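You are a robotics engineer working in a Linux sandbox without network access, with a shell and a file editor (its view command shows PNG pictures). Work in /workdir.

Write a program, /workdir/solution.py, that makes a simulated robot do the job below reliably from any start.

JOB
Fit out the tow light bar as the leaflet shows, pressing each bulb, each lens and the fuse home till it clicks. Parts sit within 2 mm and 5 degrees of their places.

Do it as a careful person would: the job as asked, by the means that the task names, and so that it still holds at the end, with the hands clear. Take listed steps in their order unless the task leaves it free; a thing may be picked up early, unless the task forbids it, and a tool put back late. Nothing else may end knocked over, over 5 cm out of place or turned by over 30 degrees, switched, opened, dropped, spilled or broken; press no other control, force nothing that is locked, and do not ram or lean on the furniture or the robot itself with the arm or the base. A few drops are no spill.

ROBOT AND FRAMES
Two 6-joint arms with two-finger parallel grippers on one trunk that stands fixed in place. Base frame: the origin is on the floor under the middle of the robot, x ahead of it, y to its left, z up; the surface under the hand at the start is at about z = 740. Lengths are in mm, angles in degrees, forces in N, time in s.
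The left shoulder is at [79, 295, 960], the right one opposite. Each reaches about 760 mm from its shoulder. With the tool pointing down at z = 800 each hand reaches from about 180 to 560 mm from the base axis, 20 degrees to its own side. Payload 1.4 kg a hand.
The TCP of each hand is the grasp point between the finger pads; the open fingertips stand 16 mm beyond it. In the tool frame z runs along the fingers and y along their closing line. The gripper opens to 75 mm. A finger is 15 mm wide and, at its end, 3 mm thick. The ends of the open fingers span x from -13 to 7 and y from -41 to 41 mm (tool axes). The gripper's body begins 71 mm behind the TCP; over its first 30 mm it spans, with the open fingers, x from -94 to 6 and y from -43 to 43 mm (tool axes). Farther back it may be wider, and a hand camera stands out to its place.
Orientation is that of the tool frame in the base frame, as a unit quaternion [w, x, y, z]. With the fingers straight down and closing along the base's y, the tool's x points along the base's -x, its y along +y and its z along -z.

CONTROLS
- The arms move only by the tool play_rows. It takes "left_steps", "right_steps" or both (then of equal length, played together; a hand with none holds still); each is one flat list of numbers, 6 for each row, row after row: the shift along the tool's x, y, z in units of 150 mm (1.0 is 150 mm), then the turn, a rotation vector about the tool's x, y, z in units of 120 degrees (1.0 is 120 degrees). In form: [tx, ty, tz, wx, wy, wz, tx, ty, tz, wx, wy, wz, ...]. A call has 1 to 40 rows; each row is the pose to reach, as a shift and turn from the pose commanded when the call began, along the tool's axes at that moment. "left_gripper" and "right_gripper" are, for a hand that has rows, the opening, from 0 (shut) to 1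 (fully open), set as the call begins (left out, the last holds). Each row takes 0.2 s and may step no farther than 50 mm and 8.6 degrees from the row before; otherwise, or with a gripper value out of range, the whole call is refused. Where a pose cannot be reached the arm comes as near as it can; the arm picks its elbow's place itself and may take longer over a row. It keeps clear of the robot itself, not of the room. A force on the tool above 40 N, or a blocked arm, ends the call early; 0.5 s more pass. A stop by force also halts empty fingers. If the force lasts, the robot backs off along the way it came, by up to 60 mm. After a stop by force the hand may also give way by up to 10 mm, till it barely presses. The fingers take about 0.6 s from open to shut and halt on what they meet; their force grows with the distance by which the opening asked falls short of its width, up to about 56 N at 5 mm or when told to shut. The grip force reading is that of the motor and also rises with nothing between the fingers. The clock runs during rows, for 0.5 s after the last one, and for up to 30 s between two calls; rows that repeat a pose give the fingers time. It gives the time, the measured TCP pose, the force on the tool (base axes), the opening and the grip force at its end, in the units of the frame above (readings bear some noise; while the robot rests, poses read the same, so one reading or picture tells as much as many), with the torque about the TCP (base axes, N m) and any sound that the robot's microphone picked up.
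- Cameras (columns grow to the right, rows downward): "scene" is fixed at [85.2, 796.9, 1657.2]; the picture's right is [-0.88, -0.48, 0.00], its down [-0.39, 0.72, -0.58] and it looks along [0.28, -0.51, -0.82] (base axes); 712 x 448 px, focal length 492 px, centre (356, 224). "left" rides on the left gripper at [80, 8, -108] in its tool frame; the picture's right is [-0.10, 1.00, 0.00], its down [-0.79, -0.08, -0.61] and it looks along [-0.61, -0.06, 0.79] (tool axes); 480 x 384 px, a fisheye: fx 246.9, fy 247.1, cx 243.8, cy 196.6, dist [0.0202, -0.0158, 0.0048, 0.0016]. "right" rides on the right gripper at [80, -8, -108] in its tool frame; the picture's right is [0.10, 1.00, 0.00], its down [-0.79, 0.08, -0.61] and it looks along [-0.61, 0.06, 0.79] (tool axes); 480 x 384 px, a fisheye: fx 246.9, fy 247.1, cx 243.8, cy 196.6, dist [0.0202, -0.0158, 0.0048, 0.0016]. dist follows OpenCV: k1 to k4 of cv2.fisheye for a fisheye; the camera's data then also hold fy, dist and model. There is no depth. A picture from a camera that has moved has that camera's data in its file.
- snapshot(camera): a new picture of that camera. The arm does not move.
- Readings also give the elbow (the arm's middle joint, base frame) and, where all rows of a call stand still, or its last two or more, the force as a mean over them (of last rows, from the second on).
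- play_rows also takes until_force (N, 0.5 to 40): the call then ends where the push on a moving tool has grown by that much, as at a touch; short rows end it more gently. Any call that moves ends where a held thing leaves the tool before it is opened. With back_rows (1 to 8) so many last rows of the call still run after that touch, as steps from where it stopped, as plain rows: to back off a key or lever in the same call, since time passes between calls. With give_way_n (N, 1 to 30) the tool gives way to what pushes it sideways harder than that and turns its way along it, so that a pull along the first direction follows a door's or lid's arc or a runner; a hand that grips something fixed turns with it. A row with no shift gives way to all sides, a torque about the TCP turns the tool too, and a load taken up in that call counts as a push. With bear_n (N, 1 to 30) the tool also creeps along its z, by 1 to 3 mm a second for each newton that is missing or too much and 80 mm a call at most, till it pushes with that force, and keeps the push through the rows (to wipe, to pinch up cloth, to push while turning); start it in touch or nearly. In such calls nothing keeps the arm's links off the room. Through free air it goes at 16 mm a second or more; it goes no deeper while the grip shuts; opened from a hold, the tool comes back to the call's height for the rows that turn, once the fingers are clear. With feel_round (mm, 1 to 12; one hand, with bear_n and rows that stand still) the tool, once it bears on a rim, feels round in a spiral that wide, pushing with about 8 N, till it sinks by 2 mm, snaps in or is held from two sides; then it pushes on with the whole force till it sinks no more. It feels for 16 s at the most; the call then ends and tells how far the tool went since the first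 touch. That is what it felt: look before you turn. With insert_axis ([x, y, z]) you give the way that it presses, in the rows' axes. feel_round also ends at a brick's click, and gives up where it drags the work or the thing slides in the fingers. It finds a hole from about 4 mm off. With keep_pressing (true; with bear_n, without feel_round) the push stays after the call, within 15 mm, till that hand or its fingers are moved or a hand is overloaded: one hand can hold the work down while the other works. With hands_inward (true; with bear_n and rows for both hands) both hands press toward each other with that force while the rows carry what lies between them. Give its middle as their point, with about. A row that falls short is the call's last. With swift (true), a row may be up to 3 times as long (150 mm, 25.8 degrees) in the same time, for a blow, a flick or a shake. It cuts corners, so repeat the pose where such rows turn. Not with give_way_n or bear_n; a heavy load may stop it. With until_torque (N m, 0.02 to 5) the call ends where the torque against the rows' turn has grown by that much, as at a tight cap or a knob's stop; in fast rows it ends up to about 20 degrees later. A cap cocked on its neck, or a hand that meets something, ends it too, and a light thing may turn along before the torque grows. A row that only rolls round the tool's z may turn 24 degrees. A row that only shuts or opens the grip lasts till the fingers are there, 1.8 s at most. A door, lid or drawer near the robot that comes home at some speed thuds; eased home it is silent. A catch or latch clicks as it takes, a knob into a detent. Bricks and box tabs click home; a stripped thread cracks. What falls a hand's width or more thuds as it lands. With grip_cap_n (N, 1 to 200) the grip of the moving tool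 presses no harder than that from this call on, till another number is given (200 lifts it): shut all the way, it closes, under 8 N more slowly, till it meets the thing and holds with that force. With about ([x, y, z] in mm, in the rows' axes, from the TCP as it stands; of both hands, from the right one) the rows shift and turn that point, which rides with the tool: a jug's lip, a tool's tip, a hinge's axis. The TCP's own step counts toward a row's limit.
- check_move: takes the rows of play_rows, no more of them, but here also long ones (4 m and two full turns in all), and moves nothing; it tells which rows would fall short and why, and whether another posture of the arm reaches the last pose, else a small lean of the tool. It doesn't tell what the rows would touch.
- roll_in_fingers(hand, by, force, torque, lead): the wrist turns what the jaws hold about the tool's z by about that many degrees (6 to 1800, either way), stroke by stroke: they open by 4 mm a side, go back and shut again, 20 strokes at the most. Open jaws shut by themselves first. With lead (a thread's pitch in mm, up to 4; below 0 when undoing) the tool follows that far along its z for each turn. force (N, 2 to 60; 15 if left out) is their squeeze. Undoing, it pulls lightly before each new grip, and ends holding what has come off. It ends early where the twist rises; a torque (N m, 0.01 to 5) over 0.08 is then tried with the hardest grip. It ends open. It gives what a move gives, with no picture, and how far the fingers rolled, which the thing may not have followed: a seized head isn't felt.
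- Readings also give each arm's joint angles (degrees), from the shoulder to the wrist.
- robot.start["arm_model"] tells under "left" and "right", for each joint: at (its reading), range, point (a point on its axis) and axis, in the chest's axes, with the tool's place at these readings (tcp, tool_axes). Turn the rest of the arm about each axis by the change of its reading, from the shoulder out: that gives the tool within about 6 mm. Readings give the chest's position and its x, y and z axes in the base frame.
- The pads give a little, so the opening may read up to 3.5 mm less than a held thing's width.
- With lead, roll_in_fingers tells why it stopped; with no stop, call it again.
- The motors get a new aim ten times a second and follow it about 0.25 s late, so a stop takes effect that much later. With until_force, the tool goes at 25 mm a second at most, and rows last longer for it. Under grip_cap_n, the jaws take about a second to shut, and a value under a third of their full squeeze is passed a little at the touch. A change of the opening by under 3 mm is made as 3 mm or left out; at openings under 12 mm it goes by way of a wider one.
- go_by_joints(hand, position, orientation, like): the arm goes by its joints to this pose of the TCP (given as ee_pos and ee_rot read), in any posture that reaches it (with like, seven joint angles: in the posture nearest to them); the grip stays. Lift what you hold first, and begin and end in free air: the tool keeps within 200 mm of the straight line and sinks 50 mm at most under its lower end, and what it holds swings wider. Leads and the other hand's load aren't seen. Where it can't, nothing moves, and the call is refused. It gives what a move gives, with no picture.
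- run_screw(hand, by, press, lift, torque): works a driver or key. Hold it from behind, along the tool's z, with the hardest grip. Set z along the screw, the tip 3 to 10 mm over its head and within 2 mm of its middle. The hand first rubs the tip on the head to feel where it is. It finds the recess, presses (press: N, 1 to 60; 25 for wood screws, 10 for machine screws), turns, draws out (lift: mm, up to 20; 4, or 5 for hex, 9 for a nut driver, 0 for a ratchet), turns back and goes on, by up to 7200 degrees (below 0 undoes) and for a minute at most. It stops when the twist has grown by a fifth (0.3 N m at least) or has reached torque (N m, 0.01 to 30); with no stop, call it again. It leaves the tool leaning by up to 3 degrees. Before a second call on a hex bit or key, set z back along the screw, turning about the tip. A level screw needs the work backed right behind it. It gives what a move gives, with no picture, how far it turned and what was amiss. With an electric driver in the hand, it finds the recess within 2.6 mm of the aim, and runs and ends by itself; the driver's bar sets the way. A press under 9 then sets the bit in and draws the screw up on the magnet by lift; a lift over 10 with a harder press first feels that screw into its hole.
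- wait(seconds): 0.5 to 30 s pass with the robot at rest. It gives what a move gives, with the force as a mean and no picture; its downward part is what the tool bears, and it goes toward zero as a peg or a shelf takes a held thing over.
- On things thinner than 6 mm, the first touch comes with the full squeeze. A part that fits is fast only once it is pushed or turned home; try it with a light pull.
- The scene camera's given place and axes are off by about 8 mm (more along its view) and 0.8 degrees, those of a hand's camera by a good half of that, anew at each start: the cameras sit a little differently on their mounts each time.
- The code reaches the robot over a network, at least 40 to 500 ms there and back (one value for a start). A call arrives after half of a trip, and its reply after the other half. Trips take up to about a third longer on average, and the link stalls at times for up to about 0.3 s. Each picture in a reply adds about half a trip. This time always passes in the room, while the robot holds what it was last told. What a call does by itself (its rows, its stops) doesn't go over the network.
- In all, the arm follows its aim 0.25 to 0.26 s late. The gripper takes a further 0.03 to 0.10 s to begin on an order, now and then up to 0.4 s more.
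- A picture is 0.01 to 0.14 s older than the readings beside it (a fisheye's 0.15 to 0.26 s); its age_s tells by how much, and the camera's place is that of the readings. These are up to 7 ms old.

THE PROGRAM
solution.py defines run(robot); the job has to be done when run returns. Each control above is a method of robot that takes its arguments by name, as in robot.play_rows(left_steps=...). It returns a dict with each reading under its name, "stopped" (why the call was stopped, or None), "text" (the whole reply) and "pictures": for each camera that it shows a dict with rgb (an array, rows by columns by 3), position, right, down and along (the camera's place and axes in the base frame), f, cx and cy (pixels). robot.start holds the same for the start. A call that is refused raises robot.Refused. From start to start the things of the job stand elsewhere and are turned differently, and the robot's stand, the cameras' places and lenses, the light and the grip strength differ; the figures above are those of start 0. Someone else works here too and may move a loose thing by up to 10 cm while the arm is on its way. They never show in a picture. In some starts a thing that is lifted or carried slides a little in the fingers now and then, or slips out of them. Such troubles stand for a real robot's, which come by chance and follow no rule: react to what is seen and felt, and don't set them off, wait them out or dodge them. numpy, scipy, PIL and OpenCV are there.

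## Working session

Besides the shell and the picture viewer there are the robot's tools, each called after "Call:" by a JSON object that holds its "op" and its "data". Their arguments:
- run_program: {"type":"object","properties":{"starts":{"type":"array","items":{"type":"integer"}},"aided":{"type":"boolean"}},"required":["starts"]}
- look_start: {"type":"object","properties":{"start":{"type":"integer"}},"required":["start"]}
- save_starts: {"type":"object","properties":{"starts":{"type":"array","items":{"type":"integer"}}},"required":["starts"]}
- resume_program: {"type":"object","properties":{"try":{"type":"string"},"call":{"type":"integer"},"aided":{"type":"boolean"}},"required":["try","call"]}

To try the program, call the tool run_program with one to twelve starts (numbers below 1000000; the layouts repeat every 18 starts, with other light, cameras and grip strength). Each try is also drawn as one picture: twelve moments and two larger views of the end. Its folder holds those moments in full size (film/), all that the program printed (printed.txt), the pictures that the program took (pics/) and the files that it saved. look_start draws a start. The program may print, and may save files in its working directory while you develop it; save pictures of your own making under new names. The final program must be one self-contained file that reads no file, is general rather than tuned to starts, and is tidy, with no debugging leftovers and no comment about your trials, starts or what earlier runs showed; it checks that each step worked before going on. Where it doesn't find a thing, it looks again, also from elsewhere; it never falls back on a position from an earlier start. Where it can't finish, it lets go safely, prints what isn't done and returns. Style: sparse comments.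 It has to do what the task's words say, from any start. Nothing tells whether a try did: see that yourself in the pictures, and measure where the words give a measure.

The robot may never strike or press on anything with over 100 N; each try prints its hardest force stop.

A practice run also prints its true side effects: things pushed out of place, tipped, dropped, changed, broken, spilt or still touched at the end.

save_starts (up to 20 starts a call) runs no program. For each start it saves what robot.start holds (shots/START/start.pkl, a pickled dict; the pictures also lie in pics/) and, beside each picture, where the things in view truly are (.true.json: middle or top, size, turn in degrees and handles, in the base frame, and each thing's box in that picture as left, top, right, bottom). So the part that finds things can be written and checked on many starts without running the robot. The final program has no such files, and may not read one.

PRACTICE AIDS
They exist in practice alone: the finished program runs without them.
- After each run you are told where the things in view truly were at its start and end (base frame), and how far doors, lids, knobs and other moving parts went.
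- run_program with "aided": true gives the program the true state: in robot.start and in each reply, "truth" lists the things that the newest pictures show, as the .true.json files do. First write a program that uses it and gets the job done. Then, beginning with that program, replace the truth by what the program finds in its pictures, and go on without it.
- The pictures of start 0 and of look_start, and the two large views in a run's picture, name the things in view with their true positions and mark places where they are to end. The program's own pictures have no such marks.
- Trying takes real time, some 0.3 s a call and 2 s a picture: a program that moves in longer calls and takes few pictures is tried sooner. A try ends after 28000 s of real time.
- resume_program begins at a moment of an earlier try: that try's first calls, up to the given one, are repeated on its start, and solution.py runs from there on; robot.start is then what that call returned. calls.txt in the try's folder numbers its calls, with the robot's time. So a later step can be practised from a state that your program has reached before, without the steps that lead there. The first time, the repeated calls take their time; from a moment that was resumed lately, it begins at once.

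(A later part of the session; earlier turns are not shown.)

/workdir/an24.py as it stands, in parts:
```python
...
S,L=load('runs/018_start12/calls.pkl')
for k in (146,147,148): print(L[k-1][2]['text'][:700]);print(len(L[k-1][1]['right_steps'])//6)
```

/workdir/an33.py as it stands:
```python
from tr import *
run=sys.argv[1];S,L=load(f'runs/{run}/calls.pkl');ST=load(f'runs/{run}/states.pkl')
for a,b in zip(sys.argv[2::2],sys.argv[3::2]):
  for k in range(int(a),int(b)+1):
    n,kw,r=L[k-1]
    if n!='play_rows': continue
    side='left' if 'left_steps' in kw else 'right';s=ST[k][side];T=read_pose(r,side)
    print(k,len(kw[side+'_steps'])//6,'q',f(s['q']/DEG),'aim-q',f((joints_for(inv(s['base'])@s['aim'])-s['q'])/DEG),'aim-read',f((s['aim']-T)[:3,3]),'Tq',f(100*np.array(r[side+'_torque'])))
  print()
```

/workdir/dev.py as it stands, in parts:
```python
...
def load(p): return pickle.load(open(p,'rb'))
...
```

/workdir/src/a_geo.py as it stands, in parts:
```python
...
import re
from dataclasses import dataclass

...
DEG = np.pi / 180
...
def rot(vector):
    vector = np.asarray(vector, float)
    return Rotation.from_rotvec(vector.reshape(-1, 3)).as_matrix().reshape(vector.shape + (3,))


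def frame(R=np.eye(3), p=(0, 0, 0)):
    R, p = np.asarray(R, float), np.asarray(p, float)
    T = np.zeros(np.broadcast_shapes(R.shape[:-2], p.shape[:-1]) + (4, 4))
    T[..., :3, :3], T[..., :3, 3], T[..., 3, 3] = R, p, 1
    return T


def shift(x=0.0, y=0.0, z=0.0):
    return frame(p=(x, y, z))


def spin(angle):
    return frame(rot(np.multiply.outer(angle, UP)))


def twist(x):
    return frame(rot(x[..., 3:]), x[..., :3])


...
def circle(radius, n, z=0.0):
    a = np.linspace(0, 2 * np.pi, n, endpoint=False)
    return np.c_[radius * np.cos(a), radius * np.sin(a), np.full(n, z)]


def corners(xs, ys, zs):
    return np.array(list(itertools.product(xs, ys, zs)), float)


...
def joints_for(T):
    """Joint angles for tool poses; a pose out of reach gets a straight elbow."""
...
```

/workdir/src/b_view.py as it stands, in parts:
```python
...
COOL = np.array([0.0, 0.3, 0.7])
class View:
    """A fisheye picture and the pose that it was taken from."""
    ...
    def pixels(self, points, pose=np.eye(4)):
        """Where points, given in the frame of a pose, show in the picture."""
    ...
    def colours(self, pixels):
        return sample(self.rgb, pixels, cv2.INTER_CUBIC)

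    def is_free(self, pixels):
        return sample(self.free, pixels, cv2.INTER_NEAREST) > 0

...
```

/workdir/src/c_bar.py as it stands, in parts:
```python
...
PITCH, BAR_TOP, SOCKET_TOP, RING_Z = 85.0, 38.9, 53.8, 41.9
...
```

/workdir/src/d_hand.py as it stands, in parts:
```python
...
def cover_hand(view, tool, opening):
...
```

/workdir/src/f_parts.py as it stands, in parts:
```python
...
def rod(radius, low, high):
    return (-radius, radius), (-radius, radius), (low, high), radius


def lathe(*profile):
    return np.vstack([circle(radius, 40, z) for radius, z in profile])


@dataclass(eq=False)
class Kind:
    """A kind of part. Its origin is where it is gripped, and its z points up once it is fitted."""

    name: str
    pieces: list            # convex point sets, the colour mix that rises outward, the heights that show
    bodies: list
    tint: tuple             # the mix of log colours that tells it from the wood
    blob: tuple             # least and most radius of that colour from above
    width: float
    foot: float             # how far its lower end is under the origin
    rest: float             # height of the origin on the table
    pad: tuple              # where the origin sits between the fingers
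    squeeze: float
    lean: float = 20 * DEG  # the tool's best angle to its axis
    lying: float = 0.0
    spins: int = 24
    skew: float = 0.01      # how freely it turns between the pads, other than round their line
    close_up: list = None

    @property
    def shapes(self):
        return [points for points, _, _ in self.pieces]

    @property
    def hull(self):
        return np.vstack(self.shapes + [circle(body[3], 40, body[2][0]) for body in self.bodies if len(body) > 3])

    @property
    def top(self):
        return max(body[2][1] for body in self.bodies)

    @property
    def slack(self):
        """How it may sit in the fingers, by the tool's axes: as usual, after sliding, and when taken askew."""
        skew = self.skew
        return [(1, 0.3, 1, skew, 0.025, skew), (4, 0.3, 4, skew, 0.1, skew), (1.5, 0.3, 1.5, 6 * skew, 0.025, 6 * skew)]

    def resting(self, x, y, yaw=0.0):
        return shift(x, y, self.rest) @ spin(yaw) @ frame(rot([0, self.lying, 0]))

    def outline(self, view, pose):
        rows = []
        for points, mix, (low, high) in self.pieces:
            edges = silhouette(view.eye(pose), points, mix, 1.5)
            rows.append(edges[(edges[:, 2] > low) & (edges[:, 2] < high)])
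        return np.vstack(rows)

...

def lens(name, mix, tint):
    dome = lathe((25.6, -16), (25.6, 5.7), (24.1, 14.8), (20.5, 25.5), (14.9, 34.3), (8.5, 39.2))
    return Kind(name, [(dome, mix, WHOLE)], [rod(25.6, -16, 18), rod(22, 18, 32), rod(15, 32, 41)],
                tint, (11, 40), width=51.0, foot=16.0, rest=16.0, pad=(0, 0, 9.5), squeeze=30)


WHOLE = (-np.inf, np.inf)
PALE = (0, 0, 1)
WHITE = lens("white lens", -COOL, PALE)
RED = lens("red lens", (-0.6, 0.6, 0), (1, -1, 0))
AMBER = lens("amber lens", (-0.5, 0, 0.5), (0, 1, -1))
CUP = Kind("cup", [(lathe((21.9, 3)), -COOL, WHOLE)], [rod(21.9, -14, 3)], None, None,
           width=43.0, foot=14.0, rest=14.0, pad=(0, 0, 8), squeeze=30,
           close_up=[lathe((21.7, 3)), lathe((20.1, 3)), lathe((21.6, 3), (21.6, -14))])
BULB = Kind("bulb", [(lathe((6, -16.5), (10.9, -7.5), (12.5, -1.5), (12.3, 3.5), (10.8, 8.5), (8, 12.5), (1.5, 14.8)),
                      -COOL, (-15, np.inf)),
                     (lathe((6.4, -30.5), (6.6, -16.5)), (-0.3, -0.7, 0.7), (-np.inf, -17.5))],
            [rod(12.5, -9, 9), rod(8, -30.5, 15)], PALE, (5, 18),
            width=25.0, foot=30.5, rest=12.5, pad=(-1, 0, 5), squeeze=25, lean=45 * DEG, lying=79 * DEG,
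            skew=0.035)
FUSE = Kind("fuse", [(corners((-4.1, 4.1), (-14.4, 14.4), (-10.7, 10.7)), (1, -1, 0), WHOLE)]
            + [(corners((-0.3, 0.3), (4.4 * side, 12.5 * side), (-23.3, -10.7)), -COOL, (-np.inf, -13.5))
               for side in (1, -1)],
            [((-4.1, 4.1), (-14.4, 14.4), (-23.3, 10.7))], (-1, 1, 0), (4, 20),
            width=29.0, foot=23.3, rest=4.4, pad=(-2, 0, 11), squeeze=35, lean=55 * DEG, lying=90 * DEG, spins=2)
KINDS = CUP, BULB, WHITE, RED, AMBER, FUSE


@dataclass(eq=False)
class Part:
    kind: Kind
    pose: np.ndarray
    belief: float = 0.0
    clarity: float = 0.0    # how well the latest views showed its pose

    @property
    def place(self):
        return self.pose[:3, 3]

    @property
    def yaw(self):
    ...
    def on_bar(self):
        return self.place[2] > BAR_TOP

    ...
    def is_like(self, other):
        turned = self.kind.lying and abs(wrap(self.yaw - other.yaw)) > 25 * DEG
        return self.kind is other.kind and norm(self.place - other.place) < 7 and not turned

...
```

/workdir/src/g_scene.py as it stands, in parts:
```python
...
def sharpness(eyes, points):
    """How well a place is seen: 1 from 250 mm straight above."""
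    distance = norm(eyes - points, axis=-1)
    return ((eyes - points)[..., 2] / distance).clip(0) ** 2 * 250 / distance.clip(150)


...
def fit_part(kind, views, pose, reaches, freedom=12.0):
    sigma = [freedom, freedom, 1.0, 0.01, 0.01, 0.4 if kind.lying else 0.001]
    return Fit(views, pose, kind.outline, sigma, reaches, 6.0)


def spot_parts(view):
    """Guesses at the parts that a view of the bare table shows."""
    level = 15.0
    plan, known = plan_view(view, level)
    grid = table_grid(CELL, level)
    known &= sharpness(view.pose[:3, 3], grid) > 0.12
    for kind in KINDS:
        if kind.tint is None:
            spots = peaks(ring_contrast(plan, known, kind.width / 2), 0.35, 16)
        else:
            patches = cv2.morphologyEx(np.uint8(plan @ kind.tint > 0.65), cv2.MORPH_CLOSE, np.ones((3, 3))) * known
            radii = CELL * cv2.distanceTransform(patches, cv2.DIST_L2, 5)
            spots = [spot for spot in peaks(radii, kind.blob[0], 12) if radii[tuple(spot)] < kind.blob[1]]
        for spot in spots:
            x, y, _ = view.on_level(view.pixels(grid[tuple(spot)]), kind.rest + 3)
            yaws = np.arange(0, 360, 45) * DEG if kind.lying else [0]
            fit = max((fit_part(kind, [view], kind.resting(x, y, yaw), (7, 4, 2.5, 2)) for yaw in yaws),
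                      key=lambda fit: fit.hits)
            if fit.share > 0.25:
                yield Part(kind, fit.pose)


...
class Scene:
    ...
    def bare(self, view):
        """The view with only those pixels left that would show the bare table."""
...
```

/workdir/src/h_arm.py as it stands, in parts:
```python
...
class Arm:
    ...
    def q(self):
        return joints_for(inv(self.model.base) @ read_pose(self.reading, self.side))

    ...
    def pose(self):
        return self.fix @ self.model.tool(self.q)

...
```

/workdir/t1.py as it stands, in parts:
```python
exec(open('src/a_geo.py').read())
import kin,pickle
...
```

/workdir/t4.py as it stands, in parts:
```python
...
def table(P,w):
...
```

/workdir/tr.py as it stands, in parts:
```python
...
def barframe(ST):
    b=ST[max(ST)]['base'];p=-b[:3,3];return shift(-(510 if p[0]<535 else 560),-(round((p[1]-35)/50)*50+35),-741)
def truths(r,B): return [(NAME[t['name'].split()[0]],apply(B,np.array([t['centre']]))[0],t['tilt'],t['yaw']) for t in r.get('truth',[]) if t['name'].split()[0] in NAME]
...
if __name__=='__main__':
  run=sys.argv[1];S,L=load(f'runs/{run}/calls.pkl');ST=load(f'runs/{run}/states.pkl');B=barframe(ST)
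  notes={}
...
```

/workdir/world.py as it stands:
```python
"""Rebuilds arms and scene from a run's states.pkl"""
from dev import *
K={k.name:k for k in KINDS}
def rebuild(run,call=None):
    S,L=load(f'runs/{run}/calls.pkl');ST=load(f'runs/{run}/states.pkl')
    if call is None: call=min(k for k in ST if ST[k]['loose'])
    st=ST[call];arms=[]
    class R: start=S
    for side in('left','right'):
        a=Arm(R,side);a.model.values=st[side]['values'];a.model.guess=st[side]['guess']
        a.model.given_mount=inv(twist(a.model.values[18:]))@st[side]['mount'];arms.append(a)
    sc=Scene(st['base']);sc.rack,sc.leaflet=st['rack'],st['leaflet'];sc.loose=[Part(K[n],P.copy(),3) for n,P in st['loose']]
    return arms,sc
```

View /workdir/v/a.png

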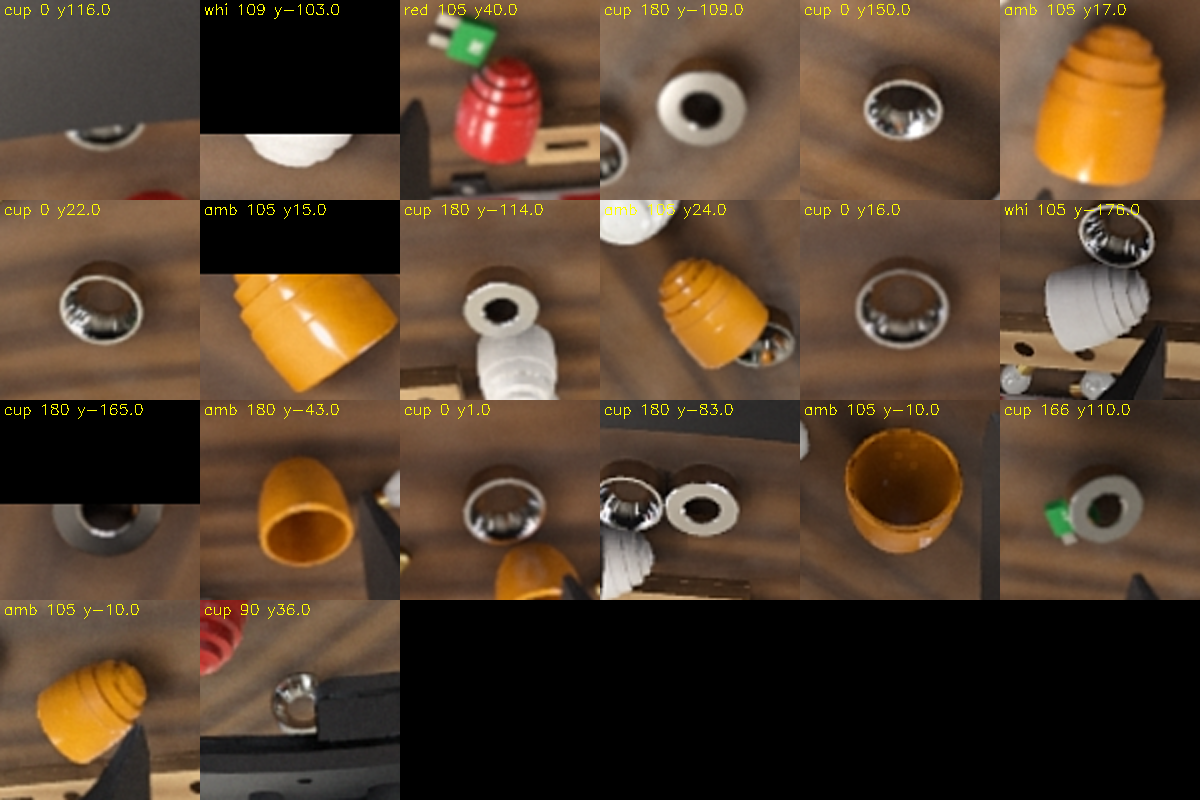

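```bash
cd /workdir; python tr.py 020_start10 111 115 172 176| cut -c1-130; python an33.py 020_start10 113 115 174 176; python tr.py 020_start23 76 78 86 93 189 192 | cut -c1-130;python an33.py 020_start23 77 78;  python tr.py 020_start4 116 119 165 168 | cut -c1-130
```

```text
111 l [-198.8 91.6 48.3] [0.1 -0.2] true  [-198 93 48] 0 F [0.2 -0.3 -0.2] w 49.8   
112 l [-199.1 91.9 57.1] [0.1 -0.0] true  [-199 93 57] 0 F [0.7 -1.1 0.1] w 49.8   
113 l [-195.1 91.0 98.2] [0.0 -0.7] true  [-195 92 98] 0 F [0.3 0.3 -0.5] w 49.8   
114 l [-299.3 -142.6 106.3] [5.2 -13.0] true  [-299 -142 107] 13 F [0.6 -0.8 -0.8] w 49.8   
115 l [-299.4 -143.0 107.0] [5.1 -13.0] true  [-173 -181 22] 105 F [0.4 -0.2 -1.1] w 74.9   

172 r [-21.5 -70.5 46.9]  true red [-22 -65 27] 0 F [-0.1 0.6 0.7] w 61.4   
173 r [-21.1 -70.6 50.5]  true red [-22 -65 27] 0 F [0.5 -0.2 -0.5] w 61.4   
174 r [-19.7 -70.5 28.8]  true red [-22 -65 27] 0 F [0.7 0.4 0.7] w 61.4   
175 r [-20.3 -69.9 25.2]  true red [-22 -65 27] 0 F [-0.9 0.4 0.0] w 61.4   
176 r [-20.8 -71.0 22.1]  true red [-22 -65 27] 0 F [-0.7 -0.4 0.1] w 61.4   

113 5 q [-7.8 48.3 -78.8 -87.5 -7.3 -18.7] aim-q [0.1 0.3 0.0 -0.3 -0.0 0.1] aim-read [-0.2 0.4 1.9] Tq [-2.0 2.0 1.0]
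114 10 q [-49.4 62.6 -91.8 -65.8 -11.9 -75.9] aim-q [-0.1 0.5 -0.4 0.2 0.1 -0.4] aim-read [-0.4 0.0 1.1] Tq [-2.0 -2.0 0.0]
115 10 q [-49.4 62.8 -92.0 -65.7 -11.8 -76.4] aim-q [-0.0 0.2 -0.2 0.1 0.1 0.0] aim-read [-0.3 0.4 0.4] Tq [0.0 0.0 -2.0]

174 5 q [-0.4 26.8 -56.7 -70.2 33.1 68.0] aim-q [0.0 -0.2 -0.3 0.6 -0.1 0.3] aim-read [-0.4 0.1 -3.2] Tq [-1.0 1.0 1.0]
175 2 q [-0.3 26.7 -57.3 -69.3 32.9 68.7] aim-q [-0.0 -0.7 0.3 -0.1 -0.0 -0.1] aim-read [-1.0 -0.4 -4.0] Tq [0.0 -1.0 -1.0]
176 2 q [-0.4 26.1 -56.8 -69.6 32.9 68.5] aim-q [0.0 -0.5 0.2 -0.2 -0.0 -0.2] aim-read [-1.2 0.3 -2.4] Tq [0.0 0.0 2.0]

76 l [-259.5 363.9 28.9] [0.0 0.1] true  [-261 364 28] 0 F [-0.2 0.7 -0.4] w 42.2   
77 l [-258.9 363.8 38.1] [0.0 -0.0] true  [-260 364 37] 0 F [0.5 0.8 -1.3] w 42.2   
78 l [-259.5 364.5 78.0] [0.1 -0.1] true  [-261 364 76] 0 F [0.2 -0.3 -0.6] w 42.2   

86 r [-111.4 -335.8 87.8]  true whi [-114 -336 27] 0 F [-1.0 -0.1 0.5] w 61.0   
87 r [-112.4 -336.3 54.1]  true whi [-114 -336 27] 0 F [0.1 0.9 -0.2] w 61.0   
88 r [-113.4 -336.7 25.9]  true whi [-114 -336 27] 0 F [0.4 -0.4 0.8] w 61.0   
89 r [-113.8 -335.7 25.3]  true whi [-114 -336 27] 0 F [-0.1 -0.9 -0.7] w 61.0   
90 r [-113.7 -335.2 25.5]  true whi [-114 -336 27] 0 F [1.4 0.1 -1.2] w 61.0   
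91 r [-112.8 -335.9 26.0]  true whi [-114 -336 27] 0 F [-1.2 -0.4 -0.3] w 61.0   at [0.2 -0.2 -0.3]
92 r [-114.5 -336.9 29.6] [-0.3 0.7] true  [-114 -336 28] 0 F [0.1 -0.5 1.3] w 50.3   width 50.30
93 r [-116.1 -336.7 48.0] [-0.2 1.2] true  [-115 -336 46] 0 F [-0.5 0.0 -0.2] w 50.3   

189 r [-169.5 -456.9 229.3]  true bul [-68 -267 10] 79 F [2.3 -1.6 -0.1] w 74.7   
190 r [-329.9 -528.8 234.1]  true cup [-191 -240 7] 0 F [0.1 -0.6 -0.1] w 74.7   
191 l [-141.5 118.4 183.6]  true whi [-145 170 27] 0 F [1.5 -2.0 0.2] w 75.1   
192 l [-203.4 48.5 174.3]  true red [-204 -60 27] 0 F [0.0 -0.6 0.3] w 75.1   

77 2 q [-0.5 49.2 -100.0 -70.8 0.4 -1.4] aim-q [0.1 0.3 -0.1 -0.2 0.1 0.1] aim-read [0.1 0.7 1.5] Tq [1.0 -1.0 -2.0]
78 5 q [-0.3 55.9 -99.4 -77.9 0.4 -1.5] aim-q [0.2 0.2 0.3 -0.3 0.0 -0.1] aim-read [1.1 0.6 1.6] Tq [1.0 1.0 -2.0]

116 l [-315.7 630.3 223.1]  true cup [-284 400 7] 0 F [-0.6 -1.0 0.7] w 75.0   
117 r [-216.5 -79.9 58.6]  true red [-225 -84 27] 0 F [0.7 0.0 0.1] w 61.1   
118 r [-216.6 -79.8 58.6]  true red [-225 -84 27] 0 F [0.7 -0.1 -0.3] w 71.2   
119 r [-216.2 -80.7 90.7]  true red [-225 -84 27] 0 F [-0.3 -0.2 -0.2] w 71.2   

165 l [-316.2 630.8 226.7]  true bul [-153 361 10] 79 F [0.4 -0.2 -0.9] w 75.0   
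166 r [-193.7 -127.5 107.9]  true red [-225 -84 27] 0 F [0.3 -0.1 0.3] w 75.0   
167 r [-228.7 -80.3 93.7]  true red [-225 -84 27] 0 F [-0.1 0.0 0.7] w 75.0   
168 snapshot bar 290 0.73 [0.0 0.9 0.4] | hover 3.20 53.08 | take [0.4 -0.3 -0.5] 3.20 53.08
```

```bash
cd /workdir; grep -H TROUBLE runs/020_*/log.txt | cut -c10-130; python tr.py 020_start4 111 115 172 176| cut -c1-130; python an33.py 020_start4 113 115 174 176
```

```text
start23/log.txt:102 TROUBLE the red lens is no longer there
start23/log.txt:119 TROUBLE left arm: held back
start23/log.txt:161 TROUBLE the red lens is no longer there
start23/log.txt:168 TROUBLE right arm: stopped in row 16 (right hand): the arm was blocked; the commanded pose is now the
start4/log.txt:115 TROUBLE right arm: held back
start4/log.txt:176 TROUBLE right arm: held back
start9/log.txt:78 TROUBLE left arm: left hand out of reach, approached as far as the arm can: row 4 (row 4: the arm would
start9/log.txt:91 TROUBLE right arm: stopped in row 11 (right hand): the held thing left the tool; the commanded pose is 
start9/log.txt:93 TROUBLE in recovery: lost the white lens
start9/log.txt:98 TROUBLE the red lens is no longer there
start9/log.txt:192 TROUBLE right arm: held back
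111 r [-222.9 -77.9 57.2]  true red [-226 -84 27] 0 F [0.1 1.0 6.5] w 61.1   
112 r [-223.3 -77.6 57.2]  true red [-226 -84 27] 0 F [-0.8 -0.6 5.2] w 61.1   
113 r [-223.3 -77.6 57.2]  true red [-226 -84 27] 0 F [-0.3 -0.5 5.6] w 61.1   
114 r [-217.2 -77.6 54.2]  true red [-226 -84 27] 0 F [-2.8 -1.8 17.7] w 61.1   
115 r [-216.4 -79.2 58.1]  true red [-225 -84 27] 0 F [-0.2 0.1 1.2] w 61.1   TROUBLE right arm: held back

172 r [-222.1 -77.0 57.3]  true red [-225 -84 27] 0 F [0.3 1.5 5.2] w 61.0   
173 r [-222.1 -77.0 56.5]  true red [-225 -84 27] 0 F [0.4 -0.2 5.4] w 61.0   
174 r [-221.6 -77.9 56.1]  true red [-225 -84 27] 0 F [-0.2 0.4 5.3] w 61.0   
175 r [-216.6 -77.6 52.7]  true red [-225 -85 27] 0 F [-1.7 -1.4 18.0] w 61.0   
176 r [-215.6 -78.7 56.6]  true red [-224 -85 27] 0 F [0.3 -0.4 0.9] w 61.0   TROUBLE right arm: held back

113 2 q [53.5 43.9 -85.1 -76.8 -21.7 -29.6] aim-q [-0.2 -1.6 -0.6 1.6 1.6 -0.7] aim-read [-5.1 -1.8 -13.0] Tq [58.0 -24.0 2.0]
114 5 q [53.2 42.6 -84.1 -76.4 -23.5 -28.2] aim-q [0.1 -4.8 -1.5 5.5 3.6 -2.1] aim-read [-12.3 -2.3 -39.4] Tq [188.0 -70.0 17.0]
115 5 q [53.2 43.0 -84.2 -77.1 -24.3 -27.9] aim-q [-0.0 -0.4 0.1 0.6 0.8 -0.4] aim-read [-0.8 1.6 -3.9] Tq [7.0 0.0 -1.0]

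174 2 q [53.5 43.8 -85.1 -76.4 -21.9 -29.6] aim-q [-0.0 -1.6 -0.6 1.1 1.8 -0.7] aim-read [-6.6 -2.4 -12.2] Tq [60.0 -26.0 3.0]
175 5 q [53.5 42.6 -84.4 -75.7 -23.9 -27.6] aim-q [0.0 -5.1 -1.0 4.4 4.1 -2.7] aim-read [-13.3 -3.1 -37.9] Tq [186.0 -70.0 14.0]
176 5 q [53.5 43.0 -84.4 -76.3 -24.7 -27.2] aim-q [-0.0 -0.4 -0.0 0.6 0.7 -0.4] aim-read [-1.0 1.1 -3.9] Tq [9.0 -1.0 0.0]
```

```bash
cd /workdir; grep -h "^78 TR" runs/020_start9/log.txt; python an33.py 020_start9 76 78;  python tr.py 020_start9 76 78 88 93 189 192 | cut -c1-130; python tr.py 020_start23 117 119 165 168 | cut -c1-130; python an33.py 020_start23 166 168
```

```text
78 TROUBLE left arm: left hand out of reach, approached as far as the arm can: row 4 (row 4: the arm would meet the robot's body; short by 7.0 mm and 5.0 degrees)
76 17 q [-4.1 89.0 -123.1 -58.1 2.0 16.2] aim-q [-0.2 0.4 -0.3 0.2 0.4 0.0] aim-read [-0.2 0.4 0.2] Tq [-1.0 3.0 -2.0]
77 10 q [-4.3 89.0 -123.1 -57.9 2.3 16.2] aim-q [-0.0 0.3 -0.2 0.0 0.0 0.0] aim-read [-0.8 0.1 0.3] Tq [-2.0 -2.0 1.0]
78 7 q [0.6 105.7 -127.4 -57.5 0.5 5.4] aim-q [0.0 0.0 0.0 0.0 0.0 0.0] aim-read [0.0 0.0 0.0] Tq [-1.0 -2.0 1.0]

76 l [-313.4 218.9 89.7] [14.6 -30.9] true  [-313 219 90] 30 F [0.6 0.9 0.0] w 41.4   
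77 l [-312.8 219.3 89.5] [14.9 -30.8] true  [-260 197 7] 0 F [0.5 -0.1 -0.3] w 75.0   
78 l [-314.3 220.7 131.0]  true cup [-260 197 7] 0 F [-0.1 -0.4 0.1] w 75.0   TROUBLE left arm: left hand out of reach

88 r [-162.9 -390.8 49.5] [-0.0 0.2] true  [-163 -391 47] 0 F [0.0 0.0 0.0] w 49.9   
89 r [-162.6 -391.2 59.3] [0.1 0.5] true  [-163 -391 57] 0 F [-0.1 0.0 -0.7] w 49.9   
90 r [-162.0 -391.4 99.8] [-0.1 0.2] true  [-162 -391 98] 0 F [-0.8 0.8 0.4] w 49.9   
91 r [-167.0 -440.1 98.4]  true  [-273 -358 22] 105 F [-0.1 -0.8 -0.3] w 0.0  11 (right hand): the held thing lef TROUBLE right ar
92 l [-371.1 466.0 222.8]  true cup [-224 416 7] 0 F [-0.6 0.2 1.1] w 75.0   
93 r [-166.9 -439.8 98.4]  true  [-273 -358 22] 105 F [-0.7 0.2 1.1] w 0.0   TROUBLE in recovery: lost the white lens

189 r [-297.5 -302.6 60.0]  true F [0.2 0.8 3.4] w 61.0   
190 r [-297.5 -302.6 60.0]  true F [-0.5 1.1 4.4] w 61.0   
191 r [-307.5 -308.0 55.0]  true F [-0.5 -3.3 11.7] w 61.4   
192 r [-309.8 -309.2 57.4]  true F [0.6 -0.9 0.1] w 61.0   TROUBLE right arm: held back

117 l [-207.9 182.4 58.3]  true cup [-209 185 7] 0 F [1.1 -1.4 4.3] w 53.3   
118 l [-206.8 183.1 55.5]  true cup [-209 185 7] 0 F [-0.9 -3.8 13.2] w 53.3   
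119 l [-206.3 183.6 59.6]  true cup [-209 185 7] 0 F [-0.4 0.1 1.8] w 53.3   TROUBLE left arm: held back

165 r [58.5 -370.5 90.9]  true red [66 -366 27] 0 F [-0.5 0.2 0.6] w 75.1   
166 r [52.2 -366.6 75.1]  true red [67 -366 27] 0 F [-0.6 -1.2 -0.6] w 75.1   
167 r [53.6 -362.8 63.0]  true red [67 -363 28] 0 F [2.2 -0.3 1.9] w 75.1   
168 r [-335.7 -513.1 214.0]  true amb [-93 -415 27] 0 F [-0.2 -0.7 -0.6] w 75.1  16 (right hand): the arm was blocke TROUBLE right

166 3 q [-28.3 9.8 -11.7 -97.2 35.5 90.2] aim-q [0.1 -2.5 3.7 -1.8 -0.4 -0.1] aim-read [-0.5 0.6 -6.9] Tq [2.0 2.0 3.0]
167 4 q [-28.1 6.3 -8.0 -98.1 36.9 89.8] aim-q [-0.0 -1.0 0.0 -0.9 -1.8 0.2] aim-read [-7.2 -0.5 -12.3] Tq [-6.0 -6.0 4.0]
168 16 q [-64.9 83.4 -89.0 -77.2 0.1 0.1] aim-q [0.0 0.0 0.0 0.0 0.0 0.0] aim-read [0.0 0.0 0.0] Tq [-1.0 2.0 -1.0]
```

```bash
cd /workdir; python - <<'E'
from tr import *
run='020_start23';S,L=load(f'runs/{run}/calls.pkl');ST=load(f'runs/{run}/states.pkl')
n,kw,r=L[167];print(r['text'][r['text'].index('chest axes'):][:900]);print(r['t']-L[166][2]['t'])
rows=np.array(kw['right_steps']).reshape(-1,6)*Arm.ROW_UNITS;A=ST[167]['right']['aim']@twist(rows);q=joints_for(inv(ST[167]['right']['base'])@A)/DEG
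print(len(rows));print(q[::3]);print(A[-1][:3,3],r['right_ee_pos'])
E
awk '$1>=160 && $1<=170' runs/020_start23/log.txt | cut -c1-100
```

```text
chest axes: [[1.0, 0.0, 0.0], [0.0, 1.0, 0.0], [0.0, 0.0, 1.0]]
stops so far: 1
stopped in row 16 (right hand): the arm was blocked; the commanded pose is now the measured one
4.699999999999989
16
[[-31.   11.1 -13.8 -97.4  32.5  83.2]
 [-38.7  27.7 -30.2 -93.   25.   64.2]
 [-46.5  44.2 -46.5 -88.6  17.6  45.2]
 [-54.3  60.7 -62.9 -84.2  10.2  26.2]
 [-62.4  78.1 -80.  -79.6   2.5   6.3]
 [-65.   83.6 -85.4 -78.2  -0.    0. ]]
[ 186.8 -571.8  970.1] [182.5, -560.5, 954.1]
161 bar 8 0.08 [-0.8 0.5 1.3]
161 hover -0.78 0.00
161 TROUBLE the red lens is no longer there
168 TROUBLE right arm: stopped in row 16 (right hand): the arm was blocked; the commanded pose is no
```

```bash
cd /workdir; cp -r src bak/src5; python - <<'E'
def sub(path,a,b,n=1):
    s=open(path).read();assert s.count(a)>=1,(path,a);open(path,'w').write(s.replace(a,b,n))
def span(path,a,b,new):
    s=open(path).read();i=s.index(a);j=s.index(b,i) if b else len(s);open(path,'w').write(s[:i]+new+s[j:])
sub('src/a_geo.py','from dataclasses import dataclass','from dataclasses import dataclass, replace')
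p='src/f_parts.py'
span(p,'@dataclass(eq=False)\nclass Kind','    def outline(','''@dataclass
class Pinch:
    """Ways to take a part as it lies that will do to move it across the table."""

    along: float            # the middle of the pinch on the part's axis
    width: float
    headings: tuple = tuple(range(0, 180, 15))
    breadth: float = 0.0    # how much a skew widens it
    slopes: tuple = (0,)
    shorts: tuple = (0,)    # how far short of the middle the fingers may stay


@dataclass(eq=False)
class Kind:
    """A kind of part in one attitude on the table. Its z points up once it is fitted."""

    name: str
    pieces: list            # convex point sets, the colour mix that rises outward, the heights that show
    bodies: list
    tint: tuple             # the mix of log colours that tells it from the wood
    blob: tuple             # least and most radius of that colour from above
    pinches: list           # the first is the one square to its axis
    foot: float             # how far its lower end is under the origin
    rest: float             # height of the origin on the table
    pad: tuple              # where the pinch sits between the fingers
    squeeze: float
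    lean: float = 20 * DEG  # the tool's best angle to its axis
    lying: float = 0.0
    spins: int = 24
    skew: float = 0.01      # how freely it turns between the pads, other than round their line
    close_up: list = None
    righted: "Kind" = None  # if it has fallen over, what a quarter turn makes of it

    @property
    def upright(self):
        return self.righted.upright if self.righted else self

    @property
    def sideways(self):
        return np.sin(self.lying) > 0.5

    @property
    def width(self):
        return self.pinches[0].width

    @property
    def shapes(self):
        return [points for points, _, _ in self.pieces]

    @property
    def hull(self):
        return np.vstack(self.shapes + [circle(body[3], 40, body[2][0]) for body in self.bodies if len(body) > 3])

    @property
    def top(self):
        return max(body[2][1] for body in self.bodies)

    @property
    def slack(self):
        """How it may sit in the fingers, by the tool's axes: as usual, after sliding, and when taken askew."""
        skew = self.skew
        return [(1, 0.3, 1, skew, 0.025, skew), (4, 0.3, 4, skew, 0.1, skew), (1.5, 0.3, 1.5, 6 * skew, 0.025, 6 * skew)]

    def resting(self, x, y, yaw=0.0):
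        return shift(x, y, self.rest) @ spin(yaw) @ frame(rot([0, self.lying, 0]))

''')
span(p,'def lens(name','@dataclass(eq=False)\nclass Part','''def lens(name, mix, tint):
    dome = lathe((25.6, -16), (25.6, 5.7), (24.1, 14.8), (20.5, 25.5), (14.9, 34.3), (8.5, 39.2))
    return Kind(name, [(dome, mix, WHOLE)], [rod(25.6, -16, 18), rod(22, 18, 32), rod(15, 32, 41)], tint, (11, 40),
                [Pinch(0, 51, shorts=(0, 8))], foot=16.0, rest=16.0, pad=(0, 0, 9.5), squeeze=30)


def fallen_lens(kind):
    side = replace(kind, pinches=[Pinch(-3, 51, (-10, 0, 10), 20)], lying=105 * DEG, rest=26.7, pad=(0, 0, 5), righted=kind)
    return side, replace(side, pinches=[Pinch(-3, 51)], lying=180 * DEG, rest=41.0, righted=side)


WHOLE = (-np.inf, np.inf)
PALE = (0, 0, 1)
WHITE = lens("white lens", -COOL, PALE)
RED = lens("red lens", (-0.6, 0.6, 0), (1, -1, 0))
AMBER = lens("amber lens", (-0.5, 0, 0.5), (0, 1, -1))
CUP = Kind("cup", [(lathe((21.9, 3)), -COOL, WHOLE)], [rod(21.9, -14, 3)], None, None,
           [Pinch(0, 43, shorts=(0, 7, 12))], foot=14.0, rest=14.0, pad=(0, 0, 8), squeeze=30,
           close_up=[lathe((21.7, 3)), lathe((20.1, 3)), lathe((21.6, 3), (21.6, -14))])
CUP_ON_EDGE = replace(CUP, pieces=[(lathe((21.9, 3), (21.9, -14)), -COOL, WHOLE)], pinches=[Pinch(-5.5, 43, (-10, 0, 10), 17)],
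                      lying=90 * DEG, rest=21.9, righted=CUP)
CUP_OVERTURNED = replace(CUP, pieces=[(lathe((21.9, -14)), -COOL, WHOLE)], pinches=[Pinch(-7, 43, shorts=(0, 7))],
                         lying=180 * DEG, rest=3.0, righted=CUP_ON_EDGE)
BULB = Kind("bulb", [(lathe((6, -16.5), (10.9, -7.5), (12.5, -1.5), (12.3, 3.5), (10.8, 8.5), (8, 12.5), (1.5, 14.8)),
                      -COOL, (-15, np.inf)),
                     (lathe((6.4, -30.5), (6.6, -16.5)), (-0.3, -0.7, 0.7), (-np.inf, -17.5))],
            [rod(12.5, -9, 9), rod(8, -30.5, 15)], PALE, (5, 18),
            [Pinch(0, 25, range(-45, 46, 15), slopes=range(-30, 31, 15), shorts=(-4, 0, 4)),
             Pinch(-8, 46, (75, 90, 105), shorts=(-4, 0, 4))],
            foot=30.5, rest=12.5, pad=(-1, 0, 5), squeeze=25, lean=45 * DEG, lying=79 * DEG, skew=0.035)
FUSE = Kind("fuse", [(corners((-4.1, 4.1), (-14.4, 14.4), (-10.7, 10.7)), (1, -1, 0), WHOLE)]
            + [(corners((-0.3, 0.3), (4.4 * side, 12.5 * side), (-23.3, -10.7)), -COOL, (-np.inf, -13.5))
               for side in (1, -1)],
            [((-4.1, 4.1), (-14.4, 14.4), (-23.3, 10.7))], (-1, 1, 0), (4, 20),
            [Pinch(0, 29, (-24, -12, 0, 12, 24), 21, shorts=(-5, 0, 5)), Pinch(-6.3, 34, (78, 90, 102), 29, shorts=(-7, 7))],
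            foot=23.3, rest=4.4, pad=(-2, 0, 11), squeeze=35, lean=55 * DEG, lying=90 * DEG, spins=2)
KINDS = CUP, BULB, WHITE, RED, AMBER, FUSE
FALLEN = CUP_ON_EDGE, CUP_OVERTURNED, *fallen_lens(WHITE), *fallen_lens(RED), *fallen_lens(AMBER)


''')
sub(p,"turned = self.kind.lying and","turned = self.kind.sideways and")
sub(p,"return self.place[2] > BAR_TOP","return self.place[2] > BAR_TOP + 8")
p='src/g_scene.py'
sub(p,"0.4 if kind.lying else 0.001","0.4 if kind.sideways else 0.001")
sub(p,"if kind.lying else [0]","if kind.sideways else [0]")
E
cat > ds.py <<'E'
"""dataset of views with truth from runs with states.pkl"""
from tr import *
from world import *
def views_of(run,lo=0,hi=10**9):
    S,L=load(f'runs/{run}/calls.pkl');ST=load(f'runs/{run}/states.pkl');B=barframe(ST);last=S
    for k,(n,kw,r) in enumerate(L,1):
        if n=='play_rows' and 'refused' not in r: last=r
        if n!='snapshot' or k not in ST or not lo<=k<=hi or not ST[k]['loose']: continue
        side=kw['camera'];s=ST[k][side]
        if s['load']: continue
        v=View(r['pictures'][side],s['pose']@s['mount']);cover_hand(v,s['pose'],last[side+'_grip_width'])
        sc=Scene(ST[k]['base']);sc.rack,sc.leaflet=ST[k]['rack'],ST[k]['leaflet']
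        yield k,v,sc,truths(r,B)
E
cat > an35.py <<'E'
"""inverted cup test"""
from ds import *
def cue(view,pose):
    rings=[view.pixels(circle(r,32,17)+np.r_[pose[:2,3],0]) for r in (7,13,15.5,18,26)]
    if not all(view.is_free(u).mean()>.7 for u in rings): return None
    hole,a,b,c,out=[np.log(view.colours(u).clip(0)+12) for u in rings]
    face=np.concatenate([a,b,c])@COOL;free=np.concatenate([view.is_free(u) for u in rings[1:4]]);face=face[free]
    lo,mid,hi=np.percentile(face,[10,50,90])
    return hi-lo,lo-np.median(out@COOL),lo-np.median(hole@COOL)
R={0:[],180:[]}
for run in ['020_start4','020_start10','020_start23','020_start9','019_start3','019_start7','019_start17','018_start1','018_start12','018_start2']:
    for k,v,sc,T in views_of(run,0,270):
        v=sc.bare(v)
        for name,c,tilt,yaw in T:
            if name=='cup' and c[2]<12 and tilt in(0,180) and sharpness(v.pose[:3,3],c)>.15:
                fit=fit_part(CUP,[v],CUP.resting(*c[:2]),(5,3,2,2),4.)
                x=cue(v,fit.pose)
                if x and fit.share>.4: R[tilt].append((*x,sharpness(v.pose[:3,3],c),fit.share))
np.set_printoptions(precision=2)
for t,a in R.items(): print(t,len(a));print(np.percentile(a,[0,2,10,50,90,98,100],axis=0).T)
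print(np.array(R[180]))
E
python an35.py
```

```text
0 148
[[ 0.45  0.78  1.    1.27  1.54  1.77  1.86]
 [-0.9  -0.82 -0.69 -0.43 -0.17  0.03  0.28]
 [-1.37 -1.1  -0.88 -0.4  -0.16  0.16  0.27]
 [ 0.17  0.21  0.28  0.59  1.01  1.15  1.16]
 [ 0.41  0.43  0.54  0.77  0.89  0.95  0.96]]
180 27
[[ 0.06  0.06  0.07  0.26  0.61  0.87  0.9 ]
 [-0.29 -0.26  0.06  0.66  0.99  1.14  1.23]
 [ 0.24  0.3   0.57  1.3   1.78  1.87  1.91]
 [ 0.19  0.23  0.3   0.46  0.71  0.81  0.88]
 [ 0.44  0.44  0.49  0.7   0.8   0.84  0.84]]
[[ 0.06  0.9   1.4   0.41  0.81]
 [ 0.17  0.76  1.3   0.3   0.73]
 [ 0.34  0.9   1.48  0.36  0.72]
 [ 0.07  0.99  1.77  0.54  0.78]
 [ 0.08  0.96  1.64  0.4   0.77]
 [ 0.07  0.94  1.65  0.59  0.66]
 [ 0.26  0.65  1.45  0.74  0.72]
 [ 0.31  0.66  1.24  0.32  0.84]
 [ 0.1   0.99  1.15  0.33  0.79]
 [ 0.55  0.78  1.37  0.3   0.62]
 [ 0.06  1.07  1.83  0.59  0.54]
 [ 0.42  0.48  1.78  0.7   0.44]
 [ 0.69  0.44  1.47  0.46  0.51]
 [ 0.37  0.15  1.31  0.62  0.49]
 [ 0.36  0.17  1.01  0.41  0.49]
 [ 0.9  -0.23  0.41  0.36  0.44]
 [ 0.46  0.52  1.24  0.66  0.7 ]
 [ 0.5   0.3   1.21  0.56  0.73]
 [ 0.11  0.9   0.92  0.27  0.76]
 [ 0.11  0.76  0.68  0.46  0.69]
 [ 0.07  0.55  0.36  0.38  0.7 ]
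 [ 0.4   0.58  0.99  0.19  0.7 ]
 [ 0.06  0.95  1.91  0.47  0.62]
 [ 0.83 -0.29  0.24  0.88  0.7 ]
 [ 0.09  0.29  1.12  0.71  0.67]
 [ 0.52 -0.09  1.27  0.65  0.52]
 [ 0.11  1.23  1.42  0.37  0.84]]
```

```bash
cd /workdir && ls && wc -l src/*.py && cat build.py
```

```text
V3.pkl
V3b.pkl
an1.py
an10.py
an11.py
an12.py
an13.py
an14.py
an15.py
an16.py
an17.py
an18.py
an19.py
an2.py
an20.py
an21.py
an22.py
an23.py
an24.py
an25.py
an26.py
an27.py
an28.py
an29.py
an3.py
an30.py
an31.py
an32.py
an33.py
an34.py
an35.py
an4.py
an5.py
an6.py
an7.py
an8.py
an9.py
bak
body.pkl
build.py
cal.pkl
cam.py
det.pkl
dev.py
devtail.py
ds.py
fake.py
head.py
kin.py
maps.pkl
pics
pr.py
rp.py
runs
shots
sm.py
solution.py
src
start0
t1.py
t10.py
t11.py
t12.py
t13.py
t14.py
t15.py
t16.py
t17.py
t18.py
t19.py
t2.py
t3.py
t4.py
t5.py
t6.py
t7.py
t8.py
t9.py
tools.py
tr.py
v
world.py
x1.py
x2.py
x3.py
x4.py
x5.py
x6.py
x_common.py
  147 src/a_geo.py
  167 src/b_view.py
   78 src/c_bar.py
   53 src/d_hand.py
   90 src/e_model.py
  180 src/f_parts.py
  188 src/g_scene.py
  161 src/h_arm.py
   63 src/i_survey.py
  228 src/j_plan.py
  402 src/k_job.py
 1757 total
"""python build.py [tail.py]: concatenates src (+ an experiment tail) + dev logging; 'final' leaves logging out."""
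import glob,sys
a=sys.argv[1:]
files=sorted(glob.glob('/workdir/src/[a-z]_*.py'))
s=''.join(open(f).read() for f in files)
if a!=['final']:
    for t in a: s+='\n\n'+open(t).read()
    s+=open('/workdir/devtail.py').read()
open('/workdir/solution.py','w').write(s)
compile(s,'solution.py','exec');print(len(s.splitlines()),'lines')
```

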